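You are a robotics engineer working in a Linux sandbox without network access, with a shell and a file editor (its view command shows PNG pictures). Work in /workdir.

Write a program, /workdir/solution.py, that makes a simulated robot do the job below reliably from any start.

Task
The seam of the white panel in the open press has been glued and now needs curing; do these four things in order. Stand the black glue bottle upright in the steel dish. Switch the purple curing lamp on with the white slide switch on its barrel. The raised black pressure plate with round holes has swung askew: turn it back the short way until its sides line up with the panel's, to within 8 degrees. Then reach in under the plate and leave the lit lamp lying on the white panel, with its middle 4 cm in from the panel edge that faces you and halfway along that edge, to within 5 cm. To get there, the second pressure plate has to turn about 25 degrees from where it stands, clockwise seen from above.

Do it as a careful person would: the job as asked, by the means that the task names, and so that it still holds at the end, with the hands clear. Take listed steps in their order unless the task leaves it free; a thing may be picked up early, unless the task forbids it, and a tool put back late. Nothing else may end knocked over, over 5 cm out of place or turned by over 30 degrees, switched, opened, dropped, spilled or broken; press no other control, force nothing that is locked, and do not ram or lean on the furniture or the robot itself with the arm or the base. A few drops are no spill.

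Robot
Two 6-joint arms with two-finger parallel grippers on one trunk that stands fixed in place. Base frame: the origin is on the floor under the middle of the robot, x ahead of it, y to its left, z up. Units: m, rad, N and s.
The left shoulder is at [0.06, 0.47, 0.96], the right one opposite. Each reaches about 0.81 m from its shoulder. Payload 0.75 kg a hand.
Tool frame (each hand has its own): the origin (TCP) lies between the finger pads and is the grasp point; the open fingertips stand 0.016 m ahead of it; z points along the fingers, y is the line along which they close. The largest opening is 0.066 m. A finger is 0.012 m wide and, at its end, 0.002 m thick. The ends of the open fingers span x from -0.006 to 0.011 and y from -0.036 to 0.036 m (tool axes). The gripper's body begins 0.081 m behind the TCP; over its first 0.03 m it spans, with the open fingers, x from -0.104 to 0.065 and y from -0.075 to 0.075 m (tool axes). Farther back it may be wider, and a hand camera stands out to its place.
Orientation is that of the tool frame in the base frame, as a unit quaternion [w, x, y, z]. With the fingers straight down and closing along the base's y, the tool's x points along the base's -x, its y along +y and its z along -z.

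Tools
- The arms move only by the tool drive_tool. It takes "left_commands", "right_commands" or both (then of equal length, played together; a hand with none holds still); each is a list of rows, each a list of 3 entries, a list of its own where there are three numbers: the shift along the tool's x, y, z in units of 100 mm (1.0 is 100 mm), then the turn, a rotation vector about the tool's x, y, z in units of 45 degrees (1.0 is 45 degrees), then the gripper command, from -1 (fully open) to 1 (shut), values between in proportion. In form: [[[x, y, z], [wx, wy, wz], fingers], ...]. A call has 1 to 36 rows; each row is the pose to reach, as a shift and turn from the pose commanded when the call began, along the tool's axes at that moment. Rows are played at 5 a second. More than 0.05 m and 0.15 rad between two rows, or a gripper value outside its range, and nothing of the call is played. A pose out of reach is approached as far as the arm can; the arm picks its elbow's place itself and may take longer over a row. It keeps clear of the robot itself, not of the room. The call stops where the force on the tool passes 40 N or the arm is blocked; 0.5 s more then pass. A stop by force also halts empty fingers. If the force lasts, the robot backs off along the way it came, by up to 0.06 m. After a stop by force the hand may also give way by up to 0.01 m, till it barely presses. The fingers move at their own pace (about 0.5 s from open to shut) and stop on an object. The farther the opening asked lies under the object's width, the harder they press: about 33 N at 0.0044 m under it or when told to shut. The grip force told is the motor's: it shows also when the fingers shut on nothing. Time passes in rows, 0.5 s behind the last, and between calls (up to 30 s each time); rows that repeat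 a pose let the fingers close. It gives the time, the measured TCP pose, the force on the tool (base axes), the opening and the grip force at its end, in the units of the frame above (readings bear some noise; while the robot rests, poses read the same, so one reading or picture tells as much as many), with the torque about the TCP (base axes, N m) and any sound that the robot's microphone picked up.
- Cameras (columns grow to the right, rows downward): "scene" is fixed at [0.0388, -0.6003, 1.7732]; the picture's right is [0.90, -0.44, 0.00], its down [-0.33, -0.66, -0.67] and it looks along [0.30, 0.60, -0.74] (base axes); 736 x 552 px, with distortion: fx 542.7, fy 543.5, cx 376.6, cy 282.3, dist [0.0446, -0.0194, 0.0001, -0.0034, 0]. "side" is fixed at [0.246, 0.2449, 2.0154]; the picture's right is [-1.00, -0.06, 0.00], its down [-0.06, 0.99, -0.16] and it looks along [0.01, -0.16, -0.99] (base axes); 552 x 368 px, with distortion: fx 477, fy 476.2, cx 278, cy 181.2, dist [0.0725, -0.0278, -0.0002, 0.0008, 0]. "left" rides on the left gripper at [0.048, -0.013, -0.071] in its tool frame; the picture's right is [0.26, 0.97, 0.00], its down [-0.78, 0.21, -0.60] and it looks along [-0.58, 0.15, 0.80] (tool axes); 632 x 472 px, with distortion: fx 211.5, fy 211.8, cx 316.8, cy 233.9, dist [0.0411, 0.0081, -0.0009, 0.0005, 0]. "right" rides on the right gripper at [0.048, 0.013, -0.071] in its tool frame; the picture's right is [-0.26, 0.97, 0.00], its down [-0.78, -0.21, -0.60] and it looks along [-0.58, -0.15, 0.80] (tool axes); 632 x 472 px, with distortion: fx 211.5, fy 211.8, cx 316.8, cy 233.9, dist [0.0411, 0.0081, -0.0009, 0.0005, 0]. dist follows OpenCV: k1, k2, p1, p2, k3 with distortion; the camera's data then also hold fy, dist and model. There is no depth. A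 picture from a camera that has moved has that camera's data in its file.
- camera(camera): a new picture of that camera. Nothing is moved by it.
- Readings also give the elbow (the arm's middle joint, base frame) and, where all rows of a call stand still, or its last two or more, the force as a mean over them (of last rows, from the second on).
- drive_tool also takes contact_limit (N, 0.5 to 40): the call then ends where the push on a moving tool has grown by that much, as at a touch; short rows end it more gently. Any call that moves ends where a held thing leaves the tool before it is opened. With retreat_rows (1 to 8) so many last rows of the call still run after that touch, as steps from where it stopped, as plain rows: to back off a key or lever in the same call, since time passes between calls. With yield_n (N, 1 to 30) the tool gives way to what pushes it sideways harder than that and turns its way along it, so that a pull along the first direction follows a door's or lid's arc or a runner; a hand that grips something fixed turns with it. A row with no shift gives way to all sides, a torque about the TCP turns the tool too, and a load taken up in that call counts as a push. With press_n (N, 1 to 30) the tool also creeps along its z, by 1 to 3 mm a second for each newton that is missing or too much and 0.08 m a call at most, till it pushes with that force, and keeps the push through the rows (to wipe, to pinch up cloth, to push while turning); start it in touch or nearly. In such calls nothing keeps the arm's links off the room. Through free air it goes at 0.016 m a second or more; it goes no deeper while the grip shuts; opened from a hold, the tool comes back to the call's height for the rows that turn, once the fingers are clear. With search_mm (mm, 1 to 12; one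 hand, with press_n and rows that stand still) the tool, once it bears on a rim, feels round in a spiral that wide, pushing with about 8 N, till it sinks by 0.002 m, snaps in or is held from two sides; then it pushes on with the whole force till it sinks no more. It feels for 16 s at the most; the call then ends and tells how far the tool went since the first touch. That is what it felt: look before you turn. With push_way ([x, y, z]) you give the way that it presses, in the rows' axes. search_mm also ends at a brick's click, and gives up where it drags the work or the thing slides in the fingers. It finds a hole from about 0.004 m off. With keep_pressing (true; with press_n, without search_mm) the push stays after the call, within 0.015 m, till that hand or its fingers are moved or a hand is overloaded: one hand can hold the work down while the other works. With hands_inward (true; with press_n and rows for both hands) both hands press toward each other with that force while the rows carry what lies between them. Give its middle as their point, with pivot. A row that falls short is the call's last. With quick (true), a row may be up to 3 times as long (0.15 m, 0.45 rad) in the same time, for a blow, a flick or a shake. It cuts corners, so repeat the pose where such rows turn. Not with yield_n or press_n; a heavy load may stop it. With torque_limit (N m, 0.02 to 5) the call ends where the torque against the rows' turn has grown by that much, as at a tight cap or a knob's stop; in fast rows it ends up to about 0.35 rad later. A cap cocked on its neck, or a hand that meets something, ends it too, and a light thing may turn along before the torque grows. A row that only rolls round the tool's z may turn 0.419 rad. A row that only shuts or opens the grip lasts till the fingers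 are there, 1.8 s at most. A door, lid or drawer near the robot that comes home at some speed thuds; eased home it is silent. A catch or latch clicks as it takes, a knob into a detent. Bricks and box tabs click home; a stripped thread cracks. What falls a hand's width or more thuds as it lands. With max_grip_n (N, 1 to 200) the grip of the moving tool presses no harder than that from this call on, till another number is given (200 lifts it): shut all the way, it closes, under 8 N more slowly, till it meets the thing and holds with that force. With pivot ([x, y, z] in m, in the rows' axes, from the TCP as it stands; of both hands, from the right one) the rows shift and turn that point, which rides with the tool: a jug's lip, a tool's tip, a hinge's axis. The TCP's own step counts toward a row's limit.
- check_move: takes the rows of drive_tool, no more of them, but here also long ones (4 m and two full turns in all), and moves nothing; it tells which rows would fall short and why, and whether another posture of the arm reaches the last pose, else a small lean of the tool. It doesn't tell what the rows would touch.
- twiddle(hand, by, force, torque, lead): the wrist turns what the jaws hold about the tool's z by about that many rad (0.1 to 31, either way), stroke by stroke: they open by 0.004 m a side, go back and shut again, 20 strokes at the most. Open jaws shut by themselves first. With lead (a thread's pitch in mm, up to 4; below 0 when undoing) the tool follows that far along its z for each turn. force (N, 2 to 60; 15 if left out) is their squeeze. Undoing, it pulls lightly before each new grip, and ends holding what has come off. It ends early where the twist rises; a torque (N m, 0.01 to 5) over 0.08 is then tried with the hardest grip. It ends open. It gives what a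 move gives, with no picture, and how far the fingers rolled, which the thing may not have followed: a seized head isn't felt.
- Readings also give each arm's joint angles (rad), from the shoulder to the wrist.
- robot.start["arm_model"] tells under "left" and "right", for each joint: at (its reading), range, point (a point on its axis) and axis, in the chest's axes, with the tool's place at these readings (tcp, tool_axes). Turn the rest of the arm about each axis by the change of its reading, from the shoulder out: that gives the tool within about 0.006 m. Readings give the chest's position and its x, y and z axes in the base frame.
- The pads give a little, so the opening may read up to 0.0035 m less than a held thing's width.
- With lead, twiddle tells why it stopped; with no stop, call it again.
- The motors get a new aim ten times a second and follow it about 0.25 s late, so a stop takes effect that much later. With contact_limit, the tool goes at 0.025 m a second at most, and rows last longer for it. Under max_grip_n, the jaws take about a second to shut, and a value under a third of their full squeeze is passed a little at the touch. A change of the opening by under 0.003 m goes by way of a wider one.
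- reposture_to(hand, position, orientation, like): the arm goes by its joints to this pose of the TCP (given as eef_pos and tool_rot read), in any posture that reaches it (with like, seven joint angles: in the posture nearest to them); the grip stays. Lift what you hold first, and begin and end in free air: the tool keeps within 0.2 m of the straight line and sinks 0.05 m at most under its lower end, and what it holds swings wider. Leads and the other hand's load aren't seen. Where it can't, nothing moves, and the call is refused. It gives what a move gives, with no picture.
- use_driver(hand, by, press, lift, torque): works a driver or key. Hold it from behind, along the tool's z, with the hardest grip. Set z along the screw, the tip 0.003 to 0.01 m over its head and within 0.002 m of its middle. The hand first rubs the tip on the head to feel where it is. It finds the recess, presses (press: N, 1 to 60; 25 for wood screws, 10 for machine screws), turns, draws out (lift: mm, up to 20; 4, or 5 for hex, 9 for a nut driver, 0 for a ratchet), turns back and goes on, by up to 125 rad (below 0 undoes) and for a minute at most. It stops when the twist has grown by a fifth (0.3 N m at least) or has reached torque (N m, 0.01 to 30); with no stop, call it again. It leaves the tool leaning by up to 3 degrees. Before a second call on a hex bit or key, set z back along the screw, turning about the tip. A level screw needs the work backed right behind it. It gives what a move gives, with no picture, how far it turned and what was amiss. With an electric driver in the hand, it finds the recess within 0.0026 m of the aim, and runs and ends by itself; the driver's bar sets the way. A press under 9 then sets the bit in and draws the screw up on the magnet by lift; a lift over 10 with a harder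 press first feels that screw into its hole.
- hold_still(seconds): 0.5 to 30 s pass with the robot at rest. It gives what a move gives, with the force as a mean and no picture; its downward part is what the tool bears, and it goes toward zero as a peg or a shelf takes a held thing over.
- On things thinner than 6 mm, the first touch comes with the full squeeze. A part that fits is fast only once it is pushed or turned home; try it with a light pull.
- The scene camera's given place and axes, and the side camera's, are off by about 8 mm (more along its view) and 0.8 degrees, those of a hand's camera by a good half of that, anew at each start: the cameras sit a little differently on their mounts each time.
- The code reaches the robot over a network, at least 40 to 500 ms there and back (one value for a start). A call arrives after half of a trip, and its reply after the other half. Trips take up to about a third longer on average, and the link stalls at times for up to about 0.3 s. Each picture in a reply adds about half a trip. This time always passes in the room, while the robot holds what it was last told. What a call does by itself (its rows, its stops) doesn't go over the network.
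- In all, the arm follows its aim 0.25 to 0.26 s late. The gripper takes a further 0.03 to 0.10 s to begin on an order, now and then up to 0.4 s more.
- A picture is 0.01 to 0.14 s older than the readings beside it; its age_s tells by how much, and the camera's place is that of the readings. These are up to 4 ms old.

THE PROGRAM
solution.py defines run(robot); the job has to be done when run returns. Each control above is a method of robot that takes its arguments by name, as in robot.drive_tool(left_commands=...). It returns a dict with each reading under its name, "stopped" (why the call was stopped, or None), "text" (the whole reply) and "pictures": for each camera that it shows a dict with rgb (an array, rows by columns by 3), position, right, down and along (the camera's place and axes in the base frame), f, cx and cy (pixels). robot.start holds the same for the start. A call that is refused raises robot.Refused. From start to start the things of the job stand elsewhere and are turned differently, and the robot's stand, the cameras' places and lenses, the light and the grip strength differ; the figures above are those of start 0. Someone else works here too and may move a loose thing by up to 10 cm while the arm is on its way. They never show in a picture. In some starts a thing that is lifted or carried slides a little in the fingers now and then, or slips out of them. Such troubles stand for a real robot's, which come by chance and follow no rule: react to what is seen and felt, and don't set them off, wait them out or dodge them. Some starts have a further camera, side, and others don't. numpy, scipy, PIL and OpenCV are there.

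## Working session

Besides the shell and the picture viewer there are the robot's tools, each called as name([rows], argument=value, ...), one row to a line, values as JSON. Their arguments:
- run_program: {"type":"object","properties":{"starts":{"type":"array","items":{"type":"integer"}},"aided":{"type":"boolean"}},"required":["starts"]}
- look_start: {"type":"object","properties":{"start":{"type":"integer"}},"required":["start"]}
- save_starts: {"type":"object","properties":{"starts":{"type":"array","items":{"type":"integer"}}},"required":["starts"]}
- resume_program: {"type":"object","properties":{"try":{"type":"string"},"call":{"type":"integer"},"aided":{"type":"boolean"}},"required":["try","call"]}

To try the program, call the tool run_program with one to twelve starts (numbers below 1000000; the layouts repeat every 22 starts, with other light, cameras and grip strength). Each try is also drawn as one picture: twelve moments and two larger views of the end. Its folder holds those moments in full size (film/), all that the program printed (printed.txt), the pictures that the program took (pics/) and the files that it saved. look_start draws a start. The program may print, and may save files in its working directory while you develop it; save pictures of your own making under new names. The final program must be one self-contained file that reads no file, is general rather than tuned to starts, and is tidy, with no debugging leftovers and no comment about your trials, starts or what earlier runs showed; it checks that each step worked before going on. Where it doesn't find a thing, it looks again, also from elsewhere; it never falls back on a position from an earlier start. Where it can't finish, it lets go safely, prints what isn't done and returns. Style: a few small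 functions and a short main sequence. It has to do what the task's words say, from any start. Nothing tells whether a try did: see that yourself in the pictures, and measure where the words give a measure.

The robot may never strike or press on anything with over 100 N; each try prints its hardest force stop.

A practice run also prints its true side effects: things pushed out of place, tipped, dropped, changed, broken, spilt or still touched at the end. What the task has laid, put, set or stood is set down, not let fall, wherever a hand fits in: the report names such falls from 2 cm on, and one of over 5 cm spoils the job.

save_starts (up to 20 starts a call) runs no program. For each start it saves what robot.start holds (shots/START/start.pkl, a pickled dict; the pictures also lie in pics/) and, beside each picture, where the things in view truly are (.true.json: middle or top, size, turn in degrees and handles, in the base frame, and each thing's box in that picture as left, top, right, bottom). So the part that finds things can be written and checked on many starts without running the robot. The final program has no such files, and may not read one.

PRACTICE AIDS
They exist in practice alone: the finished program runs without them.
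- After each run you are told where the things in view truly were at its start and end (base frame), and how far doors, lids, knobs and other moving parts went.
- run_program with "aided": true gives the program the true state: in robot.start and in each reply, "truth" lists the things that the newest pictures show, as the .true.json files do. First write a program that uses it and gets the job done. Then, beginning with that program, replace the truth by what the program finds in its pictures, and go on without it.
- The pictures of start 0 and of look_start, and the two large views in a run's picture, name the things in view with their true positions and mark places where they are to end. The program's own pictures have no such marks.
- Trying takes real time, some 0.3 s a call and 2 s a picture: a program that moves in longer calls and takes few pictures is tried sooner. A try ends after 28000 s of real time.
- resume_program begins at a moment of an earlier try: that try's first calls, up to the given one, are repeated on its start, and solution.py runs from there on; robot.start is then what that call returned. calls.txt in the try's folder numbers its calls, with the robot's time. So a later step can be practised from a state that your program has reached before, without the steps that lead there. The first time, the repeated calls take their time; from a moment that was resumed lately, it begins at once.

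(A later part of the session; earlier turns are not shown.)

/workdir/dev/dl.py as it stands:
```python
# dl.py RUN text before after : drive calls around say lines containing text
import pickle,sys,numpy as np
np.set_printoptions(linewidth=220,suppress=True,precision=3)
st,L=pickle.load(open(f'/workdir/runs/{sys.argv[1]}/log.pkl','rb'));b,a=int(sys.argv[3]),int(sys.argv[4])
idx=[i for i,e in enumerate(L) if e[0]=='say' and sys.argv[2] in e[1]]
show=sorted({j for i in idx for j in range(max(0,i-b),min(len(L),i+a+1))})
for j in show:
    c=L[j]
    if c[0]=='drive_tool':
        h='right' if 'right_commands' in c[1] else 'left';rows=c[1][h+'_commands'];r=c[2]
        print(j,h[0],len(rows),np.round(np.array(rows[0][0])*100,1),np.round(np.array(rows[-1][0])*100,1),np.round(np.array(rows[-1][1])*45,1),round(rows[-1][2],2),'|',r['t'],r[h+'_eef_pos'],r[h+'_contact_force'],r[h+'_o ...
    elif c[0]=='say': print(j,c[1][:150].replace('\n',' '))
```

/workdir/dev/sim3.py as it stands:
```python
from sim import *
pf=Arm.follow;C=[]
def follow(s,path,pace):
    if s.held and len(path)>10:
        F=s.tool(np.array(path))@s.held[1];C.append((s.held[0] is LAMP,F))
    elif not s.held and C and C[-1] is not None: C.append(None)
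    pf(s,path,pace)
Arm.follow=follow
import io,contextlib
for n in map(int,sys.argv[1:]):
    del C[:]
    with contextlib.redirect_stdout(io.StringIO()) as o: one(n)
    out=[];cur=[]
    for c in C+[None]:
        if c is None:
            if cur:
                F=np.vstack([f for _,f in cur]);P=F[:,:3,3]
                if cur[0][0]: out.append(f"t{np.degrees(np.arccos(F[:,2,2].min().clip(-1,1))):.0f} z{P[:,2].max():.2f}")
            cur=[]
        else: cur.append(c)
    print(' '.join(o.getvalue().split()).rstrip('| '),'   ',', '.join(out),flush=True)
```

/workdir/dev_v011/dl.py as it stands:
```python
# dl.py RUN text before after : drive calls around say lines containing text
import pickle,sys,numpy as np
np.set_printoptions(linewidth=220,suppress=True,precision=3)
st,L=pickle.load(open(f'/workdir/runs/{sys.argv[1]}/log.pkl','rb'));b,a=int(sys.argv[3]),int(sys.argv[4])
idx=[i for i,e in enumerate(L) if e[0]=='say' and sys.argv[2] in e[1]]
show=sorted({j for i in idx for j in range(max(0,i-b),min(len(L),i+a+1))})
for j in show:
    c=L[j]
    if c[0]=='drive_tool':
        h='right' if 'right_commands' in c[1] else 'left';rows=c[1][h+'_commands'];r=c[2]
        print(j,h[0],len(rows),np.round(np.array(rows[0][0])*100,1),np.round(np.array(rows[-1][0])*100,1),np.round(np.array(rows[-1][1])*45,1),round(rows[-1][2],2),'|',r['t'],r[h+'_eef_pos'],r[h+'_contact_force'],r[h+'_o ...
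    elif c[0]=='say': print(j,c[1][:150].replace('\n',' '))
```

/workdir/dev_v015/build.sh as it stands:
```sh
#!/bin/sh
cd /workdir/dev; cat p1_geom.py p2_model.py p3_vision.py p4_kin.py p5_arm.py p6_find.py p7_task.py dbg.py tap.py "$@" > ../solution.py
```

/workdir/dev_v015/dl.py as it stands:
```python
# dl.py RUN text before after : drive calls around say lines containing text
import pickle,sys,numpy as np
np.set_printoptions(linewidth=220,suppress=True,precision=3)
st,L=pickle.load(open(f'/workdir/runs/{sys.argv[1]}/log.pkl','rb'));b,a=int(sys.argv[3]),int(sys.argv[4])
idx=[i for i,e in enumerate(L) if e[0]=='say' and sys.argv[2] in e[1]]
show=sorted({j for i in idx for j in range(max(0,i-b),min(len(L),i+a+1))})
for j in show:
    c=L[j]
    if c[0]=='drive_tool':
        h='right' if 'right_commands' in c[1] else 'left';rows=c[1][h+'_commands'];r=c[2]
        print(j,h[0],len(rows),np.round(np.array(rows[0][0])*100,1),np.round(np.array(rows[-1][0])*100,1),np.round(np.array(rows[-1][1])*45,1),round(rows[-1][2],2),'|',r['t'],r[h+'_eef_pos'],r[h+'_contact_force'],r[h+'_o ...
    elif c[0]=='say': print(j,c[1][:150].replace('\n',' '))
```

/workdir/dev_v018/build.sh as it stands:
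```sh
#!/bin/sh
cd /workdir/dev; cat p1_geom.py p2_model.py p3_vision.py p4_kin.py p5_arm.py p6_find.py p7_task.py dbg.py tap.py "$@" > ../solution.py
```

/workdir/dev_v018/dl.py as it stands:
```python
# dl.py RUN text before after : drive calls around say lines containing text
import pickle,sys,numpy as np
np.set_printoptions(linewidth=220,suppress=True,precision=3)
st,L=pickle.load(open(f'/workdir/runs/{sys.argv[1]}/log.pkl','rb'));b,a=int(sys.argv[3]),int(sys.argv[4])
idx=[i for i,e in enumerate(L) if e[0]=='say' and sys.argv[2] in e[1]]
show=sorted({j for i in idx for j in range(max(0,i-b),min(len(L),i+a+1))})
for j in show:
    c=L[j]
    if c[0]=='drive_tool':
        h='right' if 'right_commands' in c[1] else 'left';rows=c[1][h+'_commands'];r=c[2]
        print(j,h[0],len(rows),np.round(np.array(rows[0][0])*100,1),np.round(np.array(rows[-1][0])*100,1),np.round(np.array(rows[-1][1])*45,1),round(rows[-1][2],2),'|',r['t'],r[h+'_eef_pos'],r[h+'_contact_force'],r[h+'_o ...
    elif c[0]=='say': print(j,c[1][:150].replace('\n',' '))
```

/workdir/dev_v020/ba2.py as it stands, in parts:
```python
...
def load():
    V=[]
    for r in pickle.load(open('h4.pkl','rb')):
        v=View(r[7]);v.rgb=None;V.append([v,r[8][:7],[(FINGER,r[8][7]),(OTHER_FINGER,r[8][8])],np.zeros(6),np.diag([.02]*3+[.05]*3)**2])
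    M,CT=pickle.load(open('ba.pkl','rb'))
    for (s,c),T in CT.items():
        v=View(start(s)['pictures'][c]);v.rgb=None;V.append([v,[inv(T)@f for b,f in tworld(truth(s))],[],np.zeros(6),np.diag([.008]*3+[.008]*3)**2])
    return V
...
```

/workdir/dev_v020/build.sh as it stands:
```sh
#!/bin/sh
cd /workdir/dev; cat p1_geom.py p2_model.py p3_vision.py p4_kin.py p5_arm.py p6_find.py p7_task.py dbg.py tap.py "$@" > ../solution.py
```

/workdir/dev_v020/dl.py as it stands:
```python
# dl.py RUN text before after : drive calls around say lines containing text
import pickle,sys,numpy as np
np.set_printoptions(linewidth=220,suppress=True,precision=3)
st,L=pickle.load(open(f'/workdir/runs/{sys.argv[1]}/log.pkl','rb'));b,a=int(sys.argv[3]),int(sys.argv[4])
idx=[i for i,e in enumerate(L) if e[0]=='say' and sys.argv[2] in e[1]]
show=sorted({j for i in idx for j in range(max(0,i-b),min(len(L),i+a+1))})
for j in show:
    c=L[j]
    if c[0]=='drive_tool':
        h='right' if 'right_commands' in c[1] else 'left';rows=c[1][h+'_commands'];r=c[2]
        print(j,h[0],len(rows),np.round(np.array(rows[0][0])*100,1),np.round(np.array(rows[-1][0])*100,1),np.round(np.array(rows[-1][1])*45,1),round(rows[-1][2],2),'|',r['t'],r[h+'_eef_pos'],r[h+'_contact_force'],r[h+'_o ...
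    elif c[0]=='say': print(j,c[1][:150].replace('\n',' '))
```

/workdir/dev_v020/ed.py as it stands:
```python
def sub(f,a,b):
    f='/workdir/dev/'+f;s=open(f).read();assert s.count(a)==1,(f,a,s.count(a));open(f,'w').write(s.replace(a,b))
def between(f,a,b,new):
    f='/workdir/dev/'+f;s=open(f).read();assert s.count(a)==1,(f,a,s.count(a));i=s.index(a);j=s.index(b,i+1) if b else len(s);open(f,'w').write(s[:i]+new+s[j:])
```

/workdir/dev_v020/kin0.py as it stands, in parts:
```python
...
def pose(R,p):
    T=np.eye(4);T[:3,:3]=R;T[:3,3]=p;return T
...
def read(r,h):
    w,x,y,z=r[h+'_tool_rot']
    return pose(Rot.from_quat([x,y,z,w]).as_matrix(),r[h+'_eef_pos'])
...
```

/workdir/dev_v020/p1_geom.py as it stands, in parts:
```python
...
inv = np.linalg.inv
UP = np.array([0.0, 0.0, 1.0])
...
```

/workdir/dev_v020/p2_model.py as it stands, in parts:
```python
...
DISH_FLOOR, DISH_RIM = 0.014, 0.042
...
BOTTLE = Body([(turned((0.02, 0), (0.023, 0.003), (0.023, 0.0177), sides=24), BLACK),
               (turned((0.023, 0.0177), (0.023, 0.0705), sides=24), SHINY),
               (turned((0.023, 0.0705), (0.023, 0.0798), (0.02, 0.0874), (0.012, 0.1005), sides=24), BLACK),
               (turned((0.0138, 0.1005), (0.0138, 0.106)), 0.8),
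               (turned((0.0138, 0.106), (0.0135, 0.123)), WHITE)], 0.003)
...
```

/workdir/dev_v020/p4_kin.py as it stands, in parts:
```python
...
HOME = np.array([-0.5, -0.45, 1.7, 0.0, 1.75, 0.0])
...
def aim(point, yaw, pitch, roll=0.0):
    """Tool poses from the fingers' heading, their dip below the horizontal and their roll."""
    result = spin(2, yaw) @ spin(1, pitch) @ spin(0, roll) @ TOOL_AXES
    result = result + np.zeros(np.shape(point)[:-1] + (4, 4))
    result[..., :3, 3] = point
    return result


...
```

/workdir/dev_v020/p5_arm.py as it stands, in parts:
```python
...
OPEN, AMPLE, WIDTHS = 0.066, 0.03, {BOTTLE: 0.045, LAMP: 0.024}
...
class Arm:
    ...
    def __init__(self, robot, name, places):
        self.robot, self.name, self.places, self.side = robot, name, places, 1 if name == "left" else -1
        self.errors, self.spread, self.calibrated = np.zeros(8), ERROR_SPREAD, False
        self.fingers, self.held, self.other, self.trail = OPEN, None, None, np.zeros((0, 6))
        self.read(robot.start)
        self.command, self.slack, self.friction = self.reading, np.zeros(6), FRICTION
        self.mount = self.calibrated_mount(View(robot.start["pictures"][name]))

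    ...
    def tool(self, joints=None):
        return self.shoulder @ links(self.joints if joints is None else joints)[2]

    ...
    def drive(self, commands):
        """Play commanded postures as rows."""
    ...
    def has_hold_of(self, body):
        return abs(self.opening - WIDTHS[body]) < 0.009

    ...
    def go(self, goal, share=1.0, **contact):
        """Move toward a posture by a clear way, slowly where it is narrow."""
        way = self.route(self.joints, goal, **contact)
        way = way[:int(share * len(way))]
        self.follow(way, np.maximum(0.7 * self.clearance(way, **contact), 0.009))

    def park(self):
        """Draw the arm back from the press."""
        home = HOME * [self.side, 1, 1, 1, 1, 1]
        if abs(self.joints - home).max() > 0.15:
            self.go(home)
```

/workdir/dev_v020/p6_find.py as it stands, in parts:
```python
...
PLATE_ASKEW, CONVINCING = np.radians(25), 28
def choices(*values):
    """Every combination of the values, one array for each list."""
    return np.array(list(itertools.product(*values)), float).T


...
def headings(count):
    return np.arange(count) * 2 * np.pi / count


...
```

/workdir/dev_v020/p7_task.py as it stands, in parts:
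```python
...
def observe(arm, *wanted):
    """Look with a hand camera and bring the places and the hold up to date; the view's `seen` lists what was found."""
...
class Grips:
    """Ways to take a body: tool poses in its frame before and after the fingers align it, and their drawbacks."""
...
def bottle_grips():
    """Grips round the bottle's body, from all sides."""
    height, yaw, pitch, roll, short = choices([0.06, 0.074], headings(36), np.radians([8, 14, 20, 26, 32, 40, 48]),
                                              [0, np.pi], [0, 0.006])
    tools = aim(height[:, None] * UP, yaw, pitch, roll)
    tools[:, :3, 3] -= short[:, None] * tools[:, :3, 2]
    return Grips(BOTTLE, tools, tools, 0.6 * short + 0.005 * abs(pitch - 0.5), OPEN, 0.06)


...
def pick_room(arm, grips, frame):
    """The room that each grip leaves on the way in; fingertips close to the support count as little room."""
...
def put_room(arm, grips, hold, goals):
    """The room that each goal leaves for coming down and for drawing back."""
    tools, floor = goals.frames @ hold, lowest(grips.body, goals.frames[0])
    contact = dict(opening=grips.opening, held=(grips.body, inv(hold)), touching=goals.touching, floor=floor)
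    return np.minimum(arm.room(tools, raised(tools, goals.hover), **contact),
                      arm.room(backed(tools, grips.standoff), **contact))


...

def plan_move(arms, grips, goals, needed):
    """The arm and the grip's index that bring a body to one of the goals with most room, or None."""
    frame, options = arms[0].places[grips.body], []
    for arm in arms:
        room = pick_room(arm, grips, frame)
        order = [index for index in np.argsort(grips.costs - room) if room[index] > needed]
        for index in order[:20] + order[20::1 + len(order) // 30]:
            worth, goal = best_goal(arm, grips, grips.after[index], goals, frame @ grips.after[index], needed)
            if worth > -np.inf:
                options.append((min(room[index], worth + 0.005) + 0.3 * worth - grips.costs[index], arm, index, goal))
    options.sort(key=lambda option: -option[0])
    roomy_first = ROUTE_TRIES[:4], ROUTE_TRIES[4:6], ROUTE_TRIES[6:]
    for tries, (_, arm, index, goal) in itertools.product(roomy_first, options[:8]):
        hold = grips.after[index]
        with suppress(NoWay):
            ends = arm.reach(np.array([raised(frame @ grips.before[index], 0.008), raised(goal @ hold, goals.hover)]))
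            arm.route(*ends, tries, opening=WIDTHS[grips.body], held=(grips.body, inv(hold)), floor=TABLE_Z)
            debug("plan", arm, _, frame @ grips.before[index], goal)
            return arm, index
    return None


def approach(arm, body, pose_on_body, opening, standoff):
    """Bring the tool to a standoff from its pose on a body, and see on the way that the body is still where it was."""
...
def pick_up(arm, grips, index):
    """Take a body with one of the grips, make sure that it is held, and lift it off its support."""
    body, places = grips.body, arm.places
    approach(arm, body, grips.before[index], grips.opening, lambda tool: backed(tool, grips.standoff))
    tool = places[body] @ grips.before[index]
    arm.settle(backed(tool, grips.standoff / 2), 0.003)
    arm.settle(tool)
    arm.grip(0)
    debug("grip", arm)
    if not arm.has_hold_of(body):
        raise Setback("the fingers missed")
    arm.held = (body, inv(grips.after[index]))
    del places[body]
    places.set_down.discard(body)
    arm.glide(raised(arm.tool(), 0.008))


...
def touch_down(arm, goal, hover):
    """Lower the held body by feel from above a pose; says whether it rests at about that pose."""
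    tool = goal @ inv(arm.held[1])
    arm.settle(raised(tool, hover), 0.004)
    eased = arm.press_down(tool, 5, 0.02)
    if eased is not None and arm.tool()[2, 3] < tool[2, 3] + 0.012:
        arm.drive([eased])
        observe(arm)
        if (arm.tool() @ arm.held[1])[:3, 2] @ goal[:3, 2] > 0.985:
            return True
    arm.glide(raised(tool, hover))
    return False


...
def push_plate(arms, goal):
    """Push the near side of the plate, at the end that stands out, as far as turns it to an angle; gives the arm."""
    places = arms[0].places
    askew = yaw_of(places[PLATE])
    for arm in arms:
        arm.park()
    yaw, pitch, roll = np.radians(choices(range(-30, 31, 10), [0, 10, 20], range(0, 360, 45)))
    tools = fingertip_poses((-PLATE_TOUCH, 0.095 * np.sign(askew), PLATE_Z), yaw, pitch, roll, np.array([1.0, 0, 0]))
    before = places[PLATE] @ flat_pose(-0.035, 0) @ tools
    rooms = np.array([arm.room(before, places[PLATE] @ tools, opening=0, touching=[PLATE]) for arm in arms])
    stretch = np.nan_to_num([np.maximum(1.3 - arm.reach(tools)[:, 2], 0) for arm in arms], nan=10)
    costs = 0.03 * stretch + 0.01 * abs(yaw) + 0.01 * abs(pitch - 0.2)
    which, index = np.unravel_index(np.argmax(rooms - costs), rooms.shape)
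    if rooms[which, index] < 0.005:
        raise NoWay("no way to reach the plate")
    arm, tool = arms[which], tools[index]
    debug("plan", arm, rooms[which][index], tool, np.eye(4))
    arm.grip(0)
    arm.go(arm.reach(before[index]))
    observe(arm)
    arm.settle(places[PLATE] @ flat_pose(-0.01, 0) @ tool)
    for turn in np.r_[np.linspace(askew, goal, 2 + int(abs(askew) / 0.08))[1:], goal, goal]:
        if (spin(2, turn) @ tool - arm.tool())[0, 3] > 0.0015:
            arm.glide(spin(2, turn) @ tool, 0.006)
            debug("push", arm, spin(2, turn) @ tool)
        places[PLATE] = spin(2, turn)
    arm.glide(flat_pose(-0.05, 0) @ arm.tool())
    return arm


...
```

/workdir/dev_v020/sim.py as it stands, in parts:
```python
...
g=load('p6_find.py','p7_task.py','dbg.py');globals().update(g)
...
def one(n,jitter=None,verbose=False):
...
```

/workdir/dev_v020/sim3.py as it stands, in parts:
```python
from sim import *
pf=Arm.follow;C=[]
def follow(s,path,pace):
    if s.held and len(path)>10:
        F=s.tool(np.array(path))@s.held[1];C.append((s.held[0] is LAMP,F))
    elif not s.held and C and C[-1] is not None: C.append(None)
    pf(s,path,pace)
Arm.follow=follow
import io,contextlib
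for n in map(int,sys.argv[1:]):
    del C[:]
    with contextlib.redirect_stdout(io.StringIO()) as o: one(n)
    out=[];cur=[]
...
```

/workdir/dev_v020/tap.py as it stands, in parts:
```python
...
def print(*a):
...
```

```bash
cd /workdir/dev && for s in 29 31 32 37; do echo == $s; python dl.py 020_start$s "slipped from" 16 0 | grep -v "^[0-9]*  " | cut -c1-190 | tail -9; done
```

```text
== 29
136 l 4 [ 0. -0. -0.] [ 0. -0. -0.] [-0.  0. -0.] 1.0 | 83.2 [0.428, 0.0913, 0.8814] [-9.7, 9.1, 4.3] 0.0449 [ 0.597  0.438  1.965  1.848  0.588 -2.267] None
137 grip 0.0449
138 l 2 [-10.3   0.3  -5. ] [-16.7  -0.   -8.9] [-0.2 -0.8  0.5] 1.0 | 84.3 [0.4263, 0.0915, 0.8813] [-0.1, 1.9, -9.5] 0.0449 [ 0.597  0.435  1.962  1.801  0.581 -2.213] None
141 look 10 l [-0.072  0.157  0.882] [-70.  33.  -1.] d 1.2 0.1 116 0.9
142 hand [55.1, 56.0] [0.8, -0.3, 3.2, -0.4, -1.4, 0.9]
146 route 0.02 4
147 l 10 [ 9.9  2.  -8. ] [ -26.7   41.4 -113.9] [-10.4  -2.8   0.4] 1.0 | 89.4 [0.444, 0.1807, 0.9675] [15.4, -8.3, -7.5] 0.0265 [ 0.426  0.119  2.131  1.712  0.56  -2.164] None
150 look 11 l [-0.056  0.246  0.968] [-58.  29.   6.] d 1.1 0.2 94 0.89
151 PRINT Setback: the thing has slipped from its grip.
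== 31
95 r 4 [0. 0. 0.] [0. 0. 0.] [0. 0. 0.] 1.0 | 53.5 [0.2466, 0.0421, 0.8794] [-0.3, -1.4, 3.9] 0.0447 [ 1.477  0.571  1.618 -1.143  0.853  1.85 ] None
96 grip 0.0447
97 r 2 [-7.6  0.3 -5.9] [-15.1  -0.5 -12. ] [-0.2 -0.5  0.6] 1.0 | 54.5 [0.2467, 0.0398, 0.8795] [0.1, 4.1, -8.7] 0.0447 [ 1.475  0.571  1.616 -1.127  0.866  1.819] None
100 look 7 r [-0.254  0.244  0.877] [20. 40. -1.] d 1.0 0.1 46 1.0
101 hand [-37.0, -17.6] [3.2, -2.3, 4.0, 0.5, -4.5, -0.7]
105 route 0.029 4
106 r 10 [-13.5   3.9  -2.9] [-93.8  48.2  -1. ] [-6.8  3.3 -6.8] 1.0 | 58.1 [0.2825, 0.1058, 0.9681] [-4.2, -20.1, -2.1] 0.024 [ 1.384  0.604  1.201 -0.792  0.897  1.204] None
109 look 8 r [-0.218  0.31   0.966] [29. 43. -0.] d 1.8 0.2 54 0.83
110 PRINT Setback: the thing has slipped from its grip.
== 32
67 l 4 [0. 0. 0.] [0. 0. 0.] [ 0. -0.  0.] 1.0 | 31.6 [0.3184, 0.0759, 0.8759] [-2.7, 8.1, 3.2] 0.0437 [ 1.325  0.429  1.993 -1.452  0.892  2.234] None
68 grip 0.0437
69 l 2 [-7.9 -0.8 -4.6] [-15.6   0.5  -9.1] [ 0.1 -0.6 -0.7] 1.0 | 32.6 [0.3181, 0.0766, 0.8765] [1.3, -5.4, -11.4] 0.0437 [ 1.325  0.426  1.99  -1.436  0.894  2.206] None
72 look 5 l [-0.186  0.079  0.876] [-10.  32.   1.] d 0.0 0.0 20 0.91
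73 hand [76.5, 76.3] [2.3, -0.2, -2.1, -0.3, -1.0, 0.3]
77 route 0.029 5
78 l 12 [ 3.5  4.6 -4.9] [-67.6 134.5 -64.6] [ 7.1 -1.9 -3.4] 1.0 | 36.5 [0.3245, 0.2075, 0.9776] [3.5, -13.5, -2.6] 0.0267 [ 1.126 -0.202  2.452 -1.548  0.681  2.136] None
81 look 6 l [-0.18   0.211  0.978] [-18.  30.  -8.] d 0.4 0.2 51 0.79
82 PRINT Setback: the thing has slipped from its grip.
== 37
70 l 4 [ 0.  0. -0.] [ 0.  0. -0.] [ 0.  0. -0.] 1.0 | 31.3 [0.2517, 0.1715, 0.8799] [6.7, -2.8, -0.9] 0.0449 [ 0.625  0.105  2.323  1.122  0.806 -2.143] None
71 grip 0.0449
72 l 2 [-4.8  2.8 -2.8] [-9.2  3.1 -7.1] [ 0.  -0.3  0.3] 1.0 | 32.3 [0.252, 0.1722, 0.885] [-0.1, 1.1, -12.4] 0.0449 [ 0.625  0.089  2.316  1.094  0.817 -2.103] None
75 look 5 l [-0.256  0.178  0.88 ] [-110.   48.   -0.] d 0.0 0.0 30 0.7
76 hand [78.8, 80.3] [1.5, -0.6, -1.0, -0.5, -1.6, 0.2]
80 route 0.029 4
81 l 10 [ -2.2  10.  -13.1] [  30.2   88.9 -134.2] [-21.7   1.  -21.2] 1.0 | 35.9 [0.3678, 0.2487, 0.963] [0.8, -0.4, -9.5] 0.0271 [ 0.3   -0.077  2.196  0.935  0.845 -1.686] None
84 look 6 l [-0.14   0.254  0.958] [-80.  48.   1.] d 1.8 0.2 180 0.91
85 PRINT Setback: the thing has slipped from its grip.
```

```bash
cd /workdir/dev && cat > t35.py <<'E'
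import pickle,glob,numpy as np,re
R=[]
for d in sorted(glob.glob('/workdir/runs/01[01589]_*')+glob.glob('/workdir/runs/020_*')):
    try: st,L=pickle.load(open(d+'/log.pkl','rb'))
    except: continue
    for i,e in enumerate(L):
        if e[0]=='say' and e[1].startswith('grip') and float(e[1].split()[1])>.035:
            pl=[x[1] for x in L[:i] if x[0]=='say' and x[1].startswith('plan')][-1]
            m=re.findall(r'\[(.*?)\]',pl);z=float(m[0].split()[2]);pitch=float(m[1].split()[1])
            ops=[];hand=[]
            for x in L[i:]:
                if x[0]=='drive_tool':
                    h='left' if 'left_commands' in x[1] else 'right'
                    if x[1][h+'_commands'][-1][2]<.9: break
                    ops.append(x[2][h+'_opening'])
                if x[0]=='say' and x[1].startswith('hand'): hand.append(np.linalg.norm([float(v) for v in re.findall(r'\[(.*?)\]',x[1])[1].split(',')][:3]))
            R.append((z,pitch,d[14:],float(e[1].split()[1]),min(ops),np.round(hand).astype(int).tolist()))
for r in sorted(R): print(*r)
E
python t35.py
```

```text
Traceback (most recent call last):
  File "/workdir/dev/t35.py", line 16, in <module>
    if x[0]=='say' and x[1].startswith('hand'): hand.append(np.linalg.norm([float(v) for v in re.findall(r'\[(.*?)\]',x[1])[1].split(',')][:3]))
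                                                                                              ~~~~~~~~~~~~~~~~~~~~~~~~~~~~~^^^
IndexError: list index out of range
```

```bash
cd /workdir/dev && sed -i "s/x\[1\])\[1\].split/x[1])[-1].split/" t35.py && python t35.py
```

```text
Traceback (most recent call last):
  File "/workdir/dev/t35.py", line 16, in <module>
    if x[0]=='say' and x[1].startswith('hand'): hand.append(np.linalg.norm([float(v) for v in re.findall(r'\[(.*?)\]',x[1])[-1].split(',')][:3]))
                                                                            ~~~~~^^^
ValueError: could not convert string to float: '-0.66  0.49  3.1   0.28  3.36  0.12'
```

```bash
cd /workdir/dev && sed -i "s/\[-1\].split(',')/[-1].replace(',',' ').split()/" t35.py && python t35.py
```

```text
0.86 32.0 010_start1 0.0433 0.0431 [3, 2, 3, 4]
0.862 32.0 020_start42 0.0452 0.044 [11, 8, 0]
0.863 14.0 015_start18 0.0448 0.0448 [1, 0, 0]
0.873 31.0 010_start6 0.0449 0.0449 [9, 10, 1]
0.874 26.0 015_start16 0.0439 0.0439 [2, 0, 0]
0.874 32.0 011_start10 0.0437 0.0437 [3, 0, 0]
0.874 32.0 020_start32 0.0437 0.0267 [3]
0.874 48.0 010_start5 0.044 0.044 [2, 3, 0]
0.874 48.0 018_start39 0.045 0.045 [3, 1, 1]
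0.874 48.0 019_start0 0.0448 0.0448 [2, 0, 0]
0.875 26.0 011_start11 0.0448 0.0445 [2, 1, 1]
0.875 32.0 011_start7 0.044 0.0437 [2, 3, 7, 6, 0]
0.875 40.0 015_start21 0.0437 0.0437 [3, 0, 1, 2]
0.875 48.0 011_start9 0.0448 0.0448 [2, 3, 1]
0.875 48.0 015_start14 0.0445 0.0445 [2, 0, 0]
0.875 48.0 015_start15 0.045 0.045 [2, 1, 0]
0.875 48.0 018_start22 0.0448 0.0448 [4, 5, 5]
0.875 48.0 019_start15 0.045 0.045 [2, 1, 0]
0.875 48.0 019_start9 0.045 0.045 [2, 3, 0]
0.875 48.0 020_start27 0.0443 0.0443 [3, 1, 0]
0.875 48.0 020_start34 0.0451 0.0451 [2, 1, 0]
0.876 25.0 010_start2 0.0444 0.044 [3, 0, 1]
0.876 32.0 018_start26 0.0438 0.0438 [3, 0, 0, 0, 0, 0]
0.876 32.0 018_start38 0.0441 0.0 [2]
0.876 32.0 019_start4 0.0442 0.0442 [1, 1, 0, 0, 0]
0.876 32.0 020_start32 0.0439 0.0439 [2, 0]
0.876 40.0 020_start31 0.0447 0.024 [6]
0.876 48.0 011_start12 0.0448 0.0448 [4, 2, 1]
0.876 48.0 015_start17 0.0452 0.0452 [3, 0, 0]
0.876 48.0 018_start30 0.0449 0.0449 [3, 0, 1]
0.876 48.0 018_start38 0.0437 0.0437 [4, 0, 0]
0.876 48.0 020_start29 0.0426 0.0426 [2, 14]
0.876 48.0 020_start36 0.0447 0.0447 [1, 2, 1]
0.876 48.0 020_start37 0.0449 0.0271 [2]
0.877 26.0 010_start3 0.0445 0.0445 [2, 1, 0]
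0.877 26.0 015_start13 0.0438 0.0438 [4, 5, 5]
0.877 26.0 020_start35 0.0451 0.0451 [2, 1, 6]
0.877 32.0 010_start4 0.0438 0.0438 [2, 0, 0]
0.877 40.0 020_start37 0.0446 0.0446 [3, 3, 0]
0.878 32.0 018_start25 0.0438 0.0438 [3, 0, 5]
0.878 32.0 018_start28 0.0452 0.0452 [0, 0, 6]
0.878 32.0 020_start29 0.0449 0.0262 [3]
0.878 48.0 011_start8 0.0453 0.0447 [1, 0, 1]
0.879 26.0 018_start23 0.0449 0.0449 [4, 0, 0, 0]
0.879 26.0 020_start35 0.0437 0.0437 [2, 7, 3]
0.879 32.0 015_start20 0.0442 0.044 [4, 0, 0]
0.881 26.0 018_start33 0.0452 0.0446 [1, 1, 0]
0.881 40.0 018_start24 0.0444 0.0444 [2, 0, 0, 0]
0.881 40.0 020_start46 0.0445 0.0445 [3, 0, 0]
0.892 26.0 018_start28 0.0434 0.0434 [2, 3]
```

```bash
cd /workdir/dev && cat sim.py mock.py | head -120
```

```text
# offline planning test with perfect perception
from mock import *
import types,os
g=load('p6_find.py','p7_task.py','dbg.py');globals().update(g)
S=types.SimpleNamespace()
def observe(arm,*w):
    arm.calibrated=True
    for b,f in S.true.items():
        if b not in arm.places and b not in S.taken: arm.places[b]=f;arm.places.roll=int(os.environ.get('ROLL',0))
    if LAMP in arm.places: arm.places[LAMP]=levelled(arm.places[LAMP],.8 if arm.places[LAMP][2,3]<.9 else PANEL_Z)
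    return types.SimpleNamespace(seen=list(FINDERS),pose=arm.tool()@arm.mount,slide=float(S.on))
def grip(s,o):
    if o==s.fingers: return
    s.fingers=o;s.drive([s.command]*4)
    if o==0:
        for b,w in((BOTTLE,.045),(LAMP,.024)):
            if b in s.places and b.distance(apply(inv(s.places[b]),s.tool()[:3,3]),.03)[0]<.002: s.opening=s.fingers=w;S.taken.add(b)
def press_down(s,t,e,l):
    s.glide(t);S.on=S.on or e>10;return s.command
def cm(s,v): return inv(s.tool())@s.places[STAND]@v.pose
g.update(observe=observe,fit_press=lambda *a:(100,inv(S.true[STAND]),np.radians(25)),FRICTION=np.full(6,1e-5))
Arm.grip=grip;Arm.press_down=press_down;Arm.calibrated_mount=cm
def one(n,jitter=None,verbose=False):
    rb=Mock(g,n%22);S.true=true_places(rb.start['truth']);S.taken=set();S.on=False;del LOG[:]
    if jitter: jitter(S.true)
    g['print']=lambda *a:say('PRINT',*a);t=time.time()
    try: g['run'](rb)
    except Exception as e: say('PRINT crash',repr(e))
    L=[e[1] for e in LOG if e[0]=='say']
    if verbose: print('\n'.join(l for l in L if not l.startswith(('settle','push'))))
    print(n,f'{time.time()-t:.0f}s rows {rb.rows}',' '.join({'plan':lambda w:w[1][0]+w[2],'route':lambda w:'' if w[1]=='0.029' else '('+w[1][2:]+')','PRINT':lambda w:'|' if w[1]=='STEP' else ' '.join(w[1:])}[l.split()[0]](l.split()) for l in L if l.startswith(('plan','PRINT','route'))).replace('  ',' ')[:200],flush=True)
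if __name__=='__main__':
    for n in map(int,sys.argv[1:]): one(n,verbose=len(sys.argv)==2)
import sys,copy,json,time
import numpy as np
from data import start
def load(*files):
    g={}
    exec(compile(''.join(open('/workdir/dev/'+f).read() for f in ('p1_geom.py','p2_model.py','p3_vision.py','p4_kin.py','p5_arm.py')+files),'/workdir/solution.py','exec'),g);return g
class Mock:
    class Refused(Exception): pass
    def __init__(s,g,n):
        s.g=g;s.start=start(n);s.start['truth']=json.load(open(f'/workdir/shots/{n}/pics/000_scene.true.json'))['things']
        s.r={k:v for k,v in s.start.items() if k not in('pictures','truth')};s.r['stopped']=None;s.rows=0;s.calls=0
    def drive_tool(s,**k):
        g=s.g;s.calls+=1
        for h,m in(('left',-1),('right',1)):
            if h+'_commands' in k:
                sg=np.array([m,1,1,m,1,m]);T=g['links'](np.delete(s.r[h+'_joint angles'],2)*sg)[2];p=np.eye(4)
                assert len(k[h+'_commands'])<=36
                for a,b,c in k[h+'_commands']:
                    D=g['pose'](np.array(a)/10,np.array(b)*np.pi/4);d=g['pose_vector'](np.linalg.inv(p)@D);p=D;s.rows+=1
                    assert np.linalg.norm(d[:3])<.05 and np.linalg.norm(d[3:])<.15,d
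                s.r[h+'_joint angles']=list(np.insert(g['solve'](T@D)*sg,2,0));s.r[h+'_opening']=(1-c)*.033
        return dict(s.r)
    def camera(s,camera): return dict(pictures=s.start['pictures'])
```

```bash
cd /workdir/dev && cat > t36.py <<'E'
# best room (pick and put) per grip height and layout
from sim import *
pm=g['plan_move']
class Done(Exception): pass
def probe(arms,grips,goals,needed):
    out=[]
    for h in (.045,.052,.06,.067,.074):
        yaw,pitch,roll,short=choices(headings(36),np.radians([8,14,20,26,32,40,48]),[0,np.pi],[0,.006])
        tools=aim(np.tile(h*UP,(len(yaw),1)),yaw,pitch,roll);tools[:,:3,3]-=short[:,None]*tools[:,:3,2]
        G=Grips(BOTTLE,tools,tools,0*short,OPEN,.06);fr=arms[0].places[BOTTLE];best=(-1,0,0,0)
        for arm in arms:
            room=pick_room(arm,G,fr);order=[i for i in np.argsort(-room) if room[i]>.002]
            for i in order[:12]+order[12::1+len(order)//16]:
                r=put_room(arm,G,G.after[i],goals).max()
                best=max(best,(min(room[i],r),room[i],r,pitch[i]))
        out.append(f'{best[1]*1e3:3.0f}/{best[2]*1e3:3.0f}@{np.degrees(best[3]):2.0f}')
    print('   '.join(out),end='  ');raise Done
g['plan_move']=probe
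import io,contextlib
for n in map(int,sys.argv[1:]):
    with contextlib.redirect_stdout(io.StringIO()) as o: one(n)
    print(n,o.getvalue().split(f'  {n} ')[0],flush=True)
E
python - <<'E'
s=open('/workdir/dev/e3.py').read()
s=s[:s.index('# D\n')]
s+='''# D
sub('p7_task.py',"""    \\"\\"\\"Bring the pose of the held thing in the hand up to date.\\"\\"\\"
    body, inner = arm.held
    if not arm.has_hold_of(body):
""","""    \\"\\"\\"Bring the pose of the held thing in the hand up to date; a bottle that has slid down may hang by its cap.\\"\\"\\"
    body, inner = arm.held
    if body is BOTTLE and abs(arm.opening - CAP_WIDTH) < 0.005:
        inner = inner @ pose((inv(inner)[2, 3] - CAP_HEIGHT) * UP)
    elif not arm.has_hold_of(body):
""")
sub('p7_task.py',"""    if evidence > CONVINCING:
        arm.held = (body, inv(arm.tool()) @ frame)
""","""    arm.held = (body, inv(arm.tool()) @ frame if evidence > CONVINCING else inner)
""")
sub('p2_model.py','DISH_FLOOR, DISH_RIM = 0.014, 0.042','DISH_FLOOR, DISH_RIM, CAP_HEIGHT, CAP_WIDTH = 0.014, 0.042, 0.118, 0.026')
'''
open('/workdir/dev/e3.py','w').write(s)
E
python e3.py && export OMP_NUM_THREADS=1 OPENBLAS_NUM_THREADS=1; time (python t36.py 0 2 4 6 8 10 12 14 16 18 20 > s1.txt & python t36.py 1 3 5 7 9 11 13 15 17 19 21 > s2.txt; wait); sort -n s1.txt s2.txt
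```

```text
0  20/ 25@48    20/ 19@40    29/ 27@40    30/ 30@48    30/ 30@48
1  17/ 14@26    15/ 12@20    15/ 14@26    14/ 15@26    14/ 18@26
2   8/  8@20    15/ 12@20    17/ 15@26    16/ 14@26    15/ 18@26
3  17/ 14@26    14/ 16@32    18/ 16@32    18/ 20@32    19/ 27@32
4  20/ 25@48    20/ 30@48    30/ 27@40    30/ 30@48    30/ 30@48
5  20/ 25@48    19/ 30@40    30/ 27@40    30/ 30@48    30/ 30@48
6   7/ 17@40     7/ 16@32    10/ 12@32    10/ 17@32    13/ 27@32
7   4/ 21@32     7/ 17@32    11/ 12@32    10/ 20@32    13/ 27@32
8  19/ 25@48    20/ 30@48    24/ 30@48    30/ 30@48    30/ 30@48
9  20/ 25@48    20/ 22@48    24/ 30@48    30/ 30@48    30/ 30@48
10  22/ 17@40    29/ 19@40    30/ 27@40    30/ 30@40    30/ 30@40
11  10/ 13@26    13/ 28@32    18/ 15@26    20/ 15@26    18/ 27@32
12  20/ 25@48    20/ 30@48    30/ 27@40    30/ 30@48    30/ 30@48
13  15/ 14@26    14/ 16@32    17/ 15@26    24/ 15@26    22/ 18@26
14  28/ 17@40    19/ 30@48    30/ 27@40    30/ 30@48    30/ 30@48
15  20/ 25@48    20/ 30@48    30/ 27@40    30/ 30@48    30/ 30@48
16   8/  8@20    13/ 28@32    15/ 14@26    15/ 15@26    15/ 18@26
17  17/ 25@48    20/ 30@48    24/ 30@48    30/ 30@48    30/ 30@48
18   4/  8@20     6/  7@14     8/ 10@14     8/  7@ 8     7/  6@ 8
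19  20/ 25@48    20/ 30@48    30/ 27@40    30/ 30@48    30/ 30@48
20   3/ 17@32     3/ 24@32     5/  6@ 8     7/  7@ 8    10/ 27@32
21  23/ 17@40    28/ 19@40    27/ 27@40    30/ 30@40    29/ 30@40
real	0m36.009s
user	1m6.664s
sys	0m2.165s
```

```bash
cd /workdir/dev && cat > e4.py <<'E'
from ed import *
# K
sub('p7_task.py','"""Grips round the bottle\'s body, from all sides."""','"""Grips round the bottle\'s body, from all sides; those well below its shoulder hold best."""')
sub('p7_task.py','choices([0.06, 0.074], headings(36)','choices([0.06, 0.072], headings(36)')
sub('p7_task.py','0.6 * short + 0.005 * abs(pitch - 0.5), OPEN','0.6 * (short + height - 0.06) + 0.005 * abs(pitch - 0.5), OPEN')
# F
sub('p7_task.py','''    if eased is not None and arm.tool()[2, 3] < tool[2, 3] + 0.012:
        arm.drive([eased])
        observe(arm)
        if (arm.tool() @ arm.held[1])[:3, 2] @ goal[:3, 2] > 0.985:
            return True
''','''    if eased is not None:
        arm.drive([eased])
        observe(arm)
        frame = arm.tool() @ arm.held[1]
        if frame[2, 3] < goal[2, 3] + 0.015 and frame[:3, 2] @ goal[:3, 2] > 0.985:
            return True
''')
# H
sub('p5_arm.py','''        self.fingers, self.held, self.other, self.trail = OPEN, None, None, np.zeros((0, 6))
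''','''        self.fingers, self.held, self.other, self.trail, self.failed = OPEN, None, None, np.zeros((0, 6)), []
''')
sub('p7_task.py','''        room = pick_room(arm, grips, frame)
        order = [index for index in np.argsort(grips.costs - room) if room[index] > needed]
''','''        room, costs = pick_room(arm, grips, frame), grips.costs + repeat_costs(arm, frame @ grips.before)
        order = [index for index in np.argsort(costs - room) if room[index] > needed]
''')
sub('p7_task.py','+ 0.3 * worth - grips.costs[index], arm','+ 0.3 * worth - costs[index], arm')
sub('p7_task.py','''def plan_move(''','''def repeat_costs(arm, tools):
    """The drawback of tool poses that resemble those at which the arm has failed to take something."""
    return sum(0.012 * np.exp(-2 * (((tools - failed) * [1, 1, 1, 15]) ** 2).sum((1, 2))) for failed in arm.failed)


def plan_move(''')
sub('p7_task.py','''    body, places = grips.body, arm.places
    approach(''','''    body, places = grips.body, arm.places
    arm.failed.append(places[body] @ grips.before[index])
    approach(''')
sub('p7_task.py','''    arm.held = (body, inv(grips.after[index]))
''','''    arm.failed.pop()
    arm.held = (body, inv(grips.after[index]))
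''')
# A
sub('p7_task.py','''            arm.park()
            observe(arm)
''','''            x, y = inv(arm.shoulder)[:2, 3]
            arm.go(np.r_[np.arctan2(y, x), HOME[1:]])
            observe(arm)
            arm.park()
''')
E
python e4.py; cat t28.py | head -40
```

```text
# first looks: how far is the first calibration from the one a few looks later (at the same posture)
from rl import *
import glob,os
class Stop(Exception): pass
def first(run):
    F={};N={'left':0,'right':0};out=[]
    def fn(i,a,e):
        got=[];g['debug']=lambda k,*x:got.append(x) if k=='look' else 0
        if N[a.name]>=6:
            if min(N.values())>=6: raise Stop
            return
        a.look();N[a.name]+=1
        if a.name not in F and a.calibrated: F[a.name]=[a.reading.copy(),a.tool(),got[-1][3:],a.errors.copy()]
        if a.name in F: F[a.name][4:]=[a.tool(F[a.name][0]+a.errors[:6]),a.errors.copy()]
    try: replay(run,fn)
    except Stop: pass
    for n,f in sorted(F.items()):
        d=pose_vector(inv(f[1])@f[4]);out.append(f"{n[0]} {f[2][0]:.0f}/{f[2][1]:.2f} off {np.linalg.norm(d[:3])*1e3:.0f}mm {np.linalg.norm(d[3:])*57:.1f} chi {f[3]@inv(ERROR_SPREAD)@f[3]:.0f}")
    print(run,' | '.join(out),flush=True)
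runs=[os.path.basename(d) for p in('01[0158]_*','020_*') for d in sorted(glob.glob('/workdir/runs/'+p))]
for r in runs[int(sys.argv[1])::2]: first(r)
```

```bash
cd /workdir/dev && export OMP_NUM_THREADS=1 OPENBLAS_NUM_THREADS=1; time (python sim3.py 0 2 4 6 8 10 12 14 16 18 20 > s1.txt & python sim3.py 1 3 5 7 9 11 13 15 17 19 21 > s2.txt; wait); sort -n s1.txt s2.txt
```

```text
0 11s rows 827 | | l33 | r20 | l30 | (02) r21 (02) r16     t32 z0.91, t6 z1.04
1 12s rows 804 | | l16 | l-17 r9 r30 | l30 | r16     t1 z0.82, t3 z1.03
2 35s rows 773 | | (02) l17 (02) | r16 | r30 | (02) r10 (02) (02) (02) r11     t28 z0.86, t15 z1.04
3 10s rows 769 | | l19 | l22 | l30 | l5 r11     t7 z0.86, t13 z1.05
4 16s rows 920 | | l33 | l-31 (02) r8 (02) r30 | l30 | r16     t62 z1.00, t5 z1.03
5 9s rows 757 | | l32 | l-9 r10 r30 | l30 | r16     t2 z0.83, t4 z1.02
6 18s rows 872 | | l13 | l-1000 (02) r15 (02) r27 | r30 | (02) r8     t65 z0.89, t8 z1.03
7 9s rows 740 | | l14 | r30 | r30 | r27 r16     t2 z0.82, t5 z1.03
8 11s rows 709 | | l30 | r15 | l30 | r18 r11     t2 z0.82, t8 z1.03
9 22s rows 815 | | l30 | l-1000 (02) r18 (02) r30 | r30 | (02) r11 (02)     t40 z0.96, t35 z1.08
10 17s rows 725 | | (02) l24 (02) | r30 | l30 | r24 r11     t5 z0.82, t10 z1.04
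11 11s rows 851 | | l19 | l-1000 r13 r27 | r30 | (02) r9     t1 z0.82, t11 z1.06
12 16s rows 830 | | l33 | r13 | l30 | (02) r17 (02) r16     t53 z0.98, t7 z1.03
13 27s rows 703 | | (02) l17 (02) | r21 | r30 | (02) r26 (02) (02) r16     t33 z0.85, t3 z1.02
14 13s rows 770 | | l33 | r30 | l30 | (02) r28 (02) r16     t23 z0.86, t2 z1.02
15 19s rows 818 | | l33 | r21 | l30 | (02) r17 (02) (02) r16     t21 z0.92, t3 z1.02
16 10s rows 888 | | l16 | l-1000 r-3 r30 | l30 | r9     t3 z0.82, t15 z1.04
17 19s rows 815 | | l30 | l11 | l30 | (02) r6 (02) (02) r16     t39 z0.92, t7 z1.05
18 8s rows 685 | | l5 | r20 | l30 | (02) r12 (02)     t3 z1.03
19 7s rows 608 | | l32 | r30 | r30 | (02) r17     t7 z1.02
20 11s rows 777 | | l8 | r30 | r30 | r14 r16     t7 z0.82, t6 z1.03
21 11s rows 777 | | (02) l30 | r25 | l30 | r26 r16     t8 z0.82, t5 z1.03
real	2m47.995s
user	5m8.695s
sys	0m4.667s
```

```bash
cd /workdir/dev && sh build.sh && cat tap.py
```

```text
plain_run, plain_print = run, print
def print(*a):
    say("PRINT", *a)
    if not str(a[0]).startswith("STEP"): plain_print(*a)
def run(robot):
    try:
        plain_run(Tap(robot))
    finally:
        pickle.dump((robot.start, LOG), open("log.pkl", "wb"))
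        open("say.txt", "w").write("\n".join(e[1] for e in LOG if e[0] == "say"))
```

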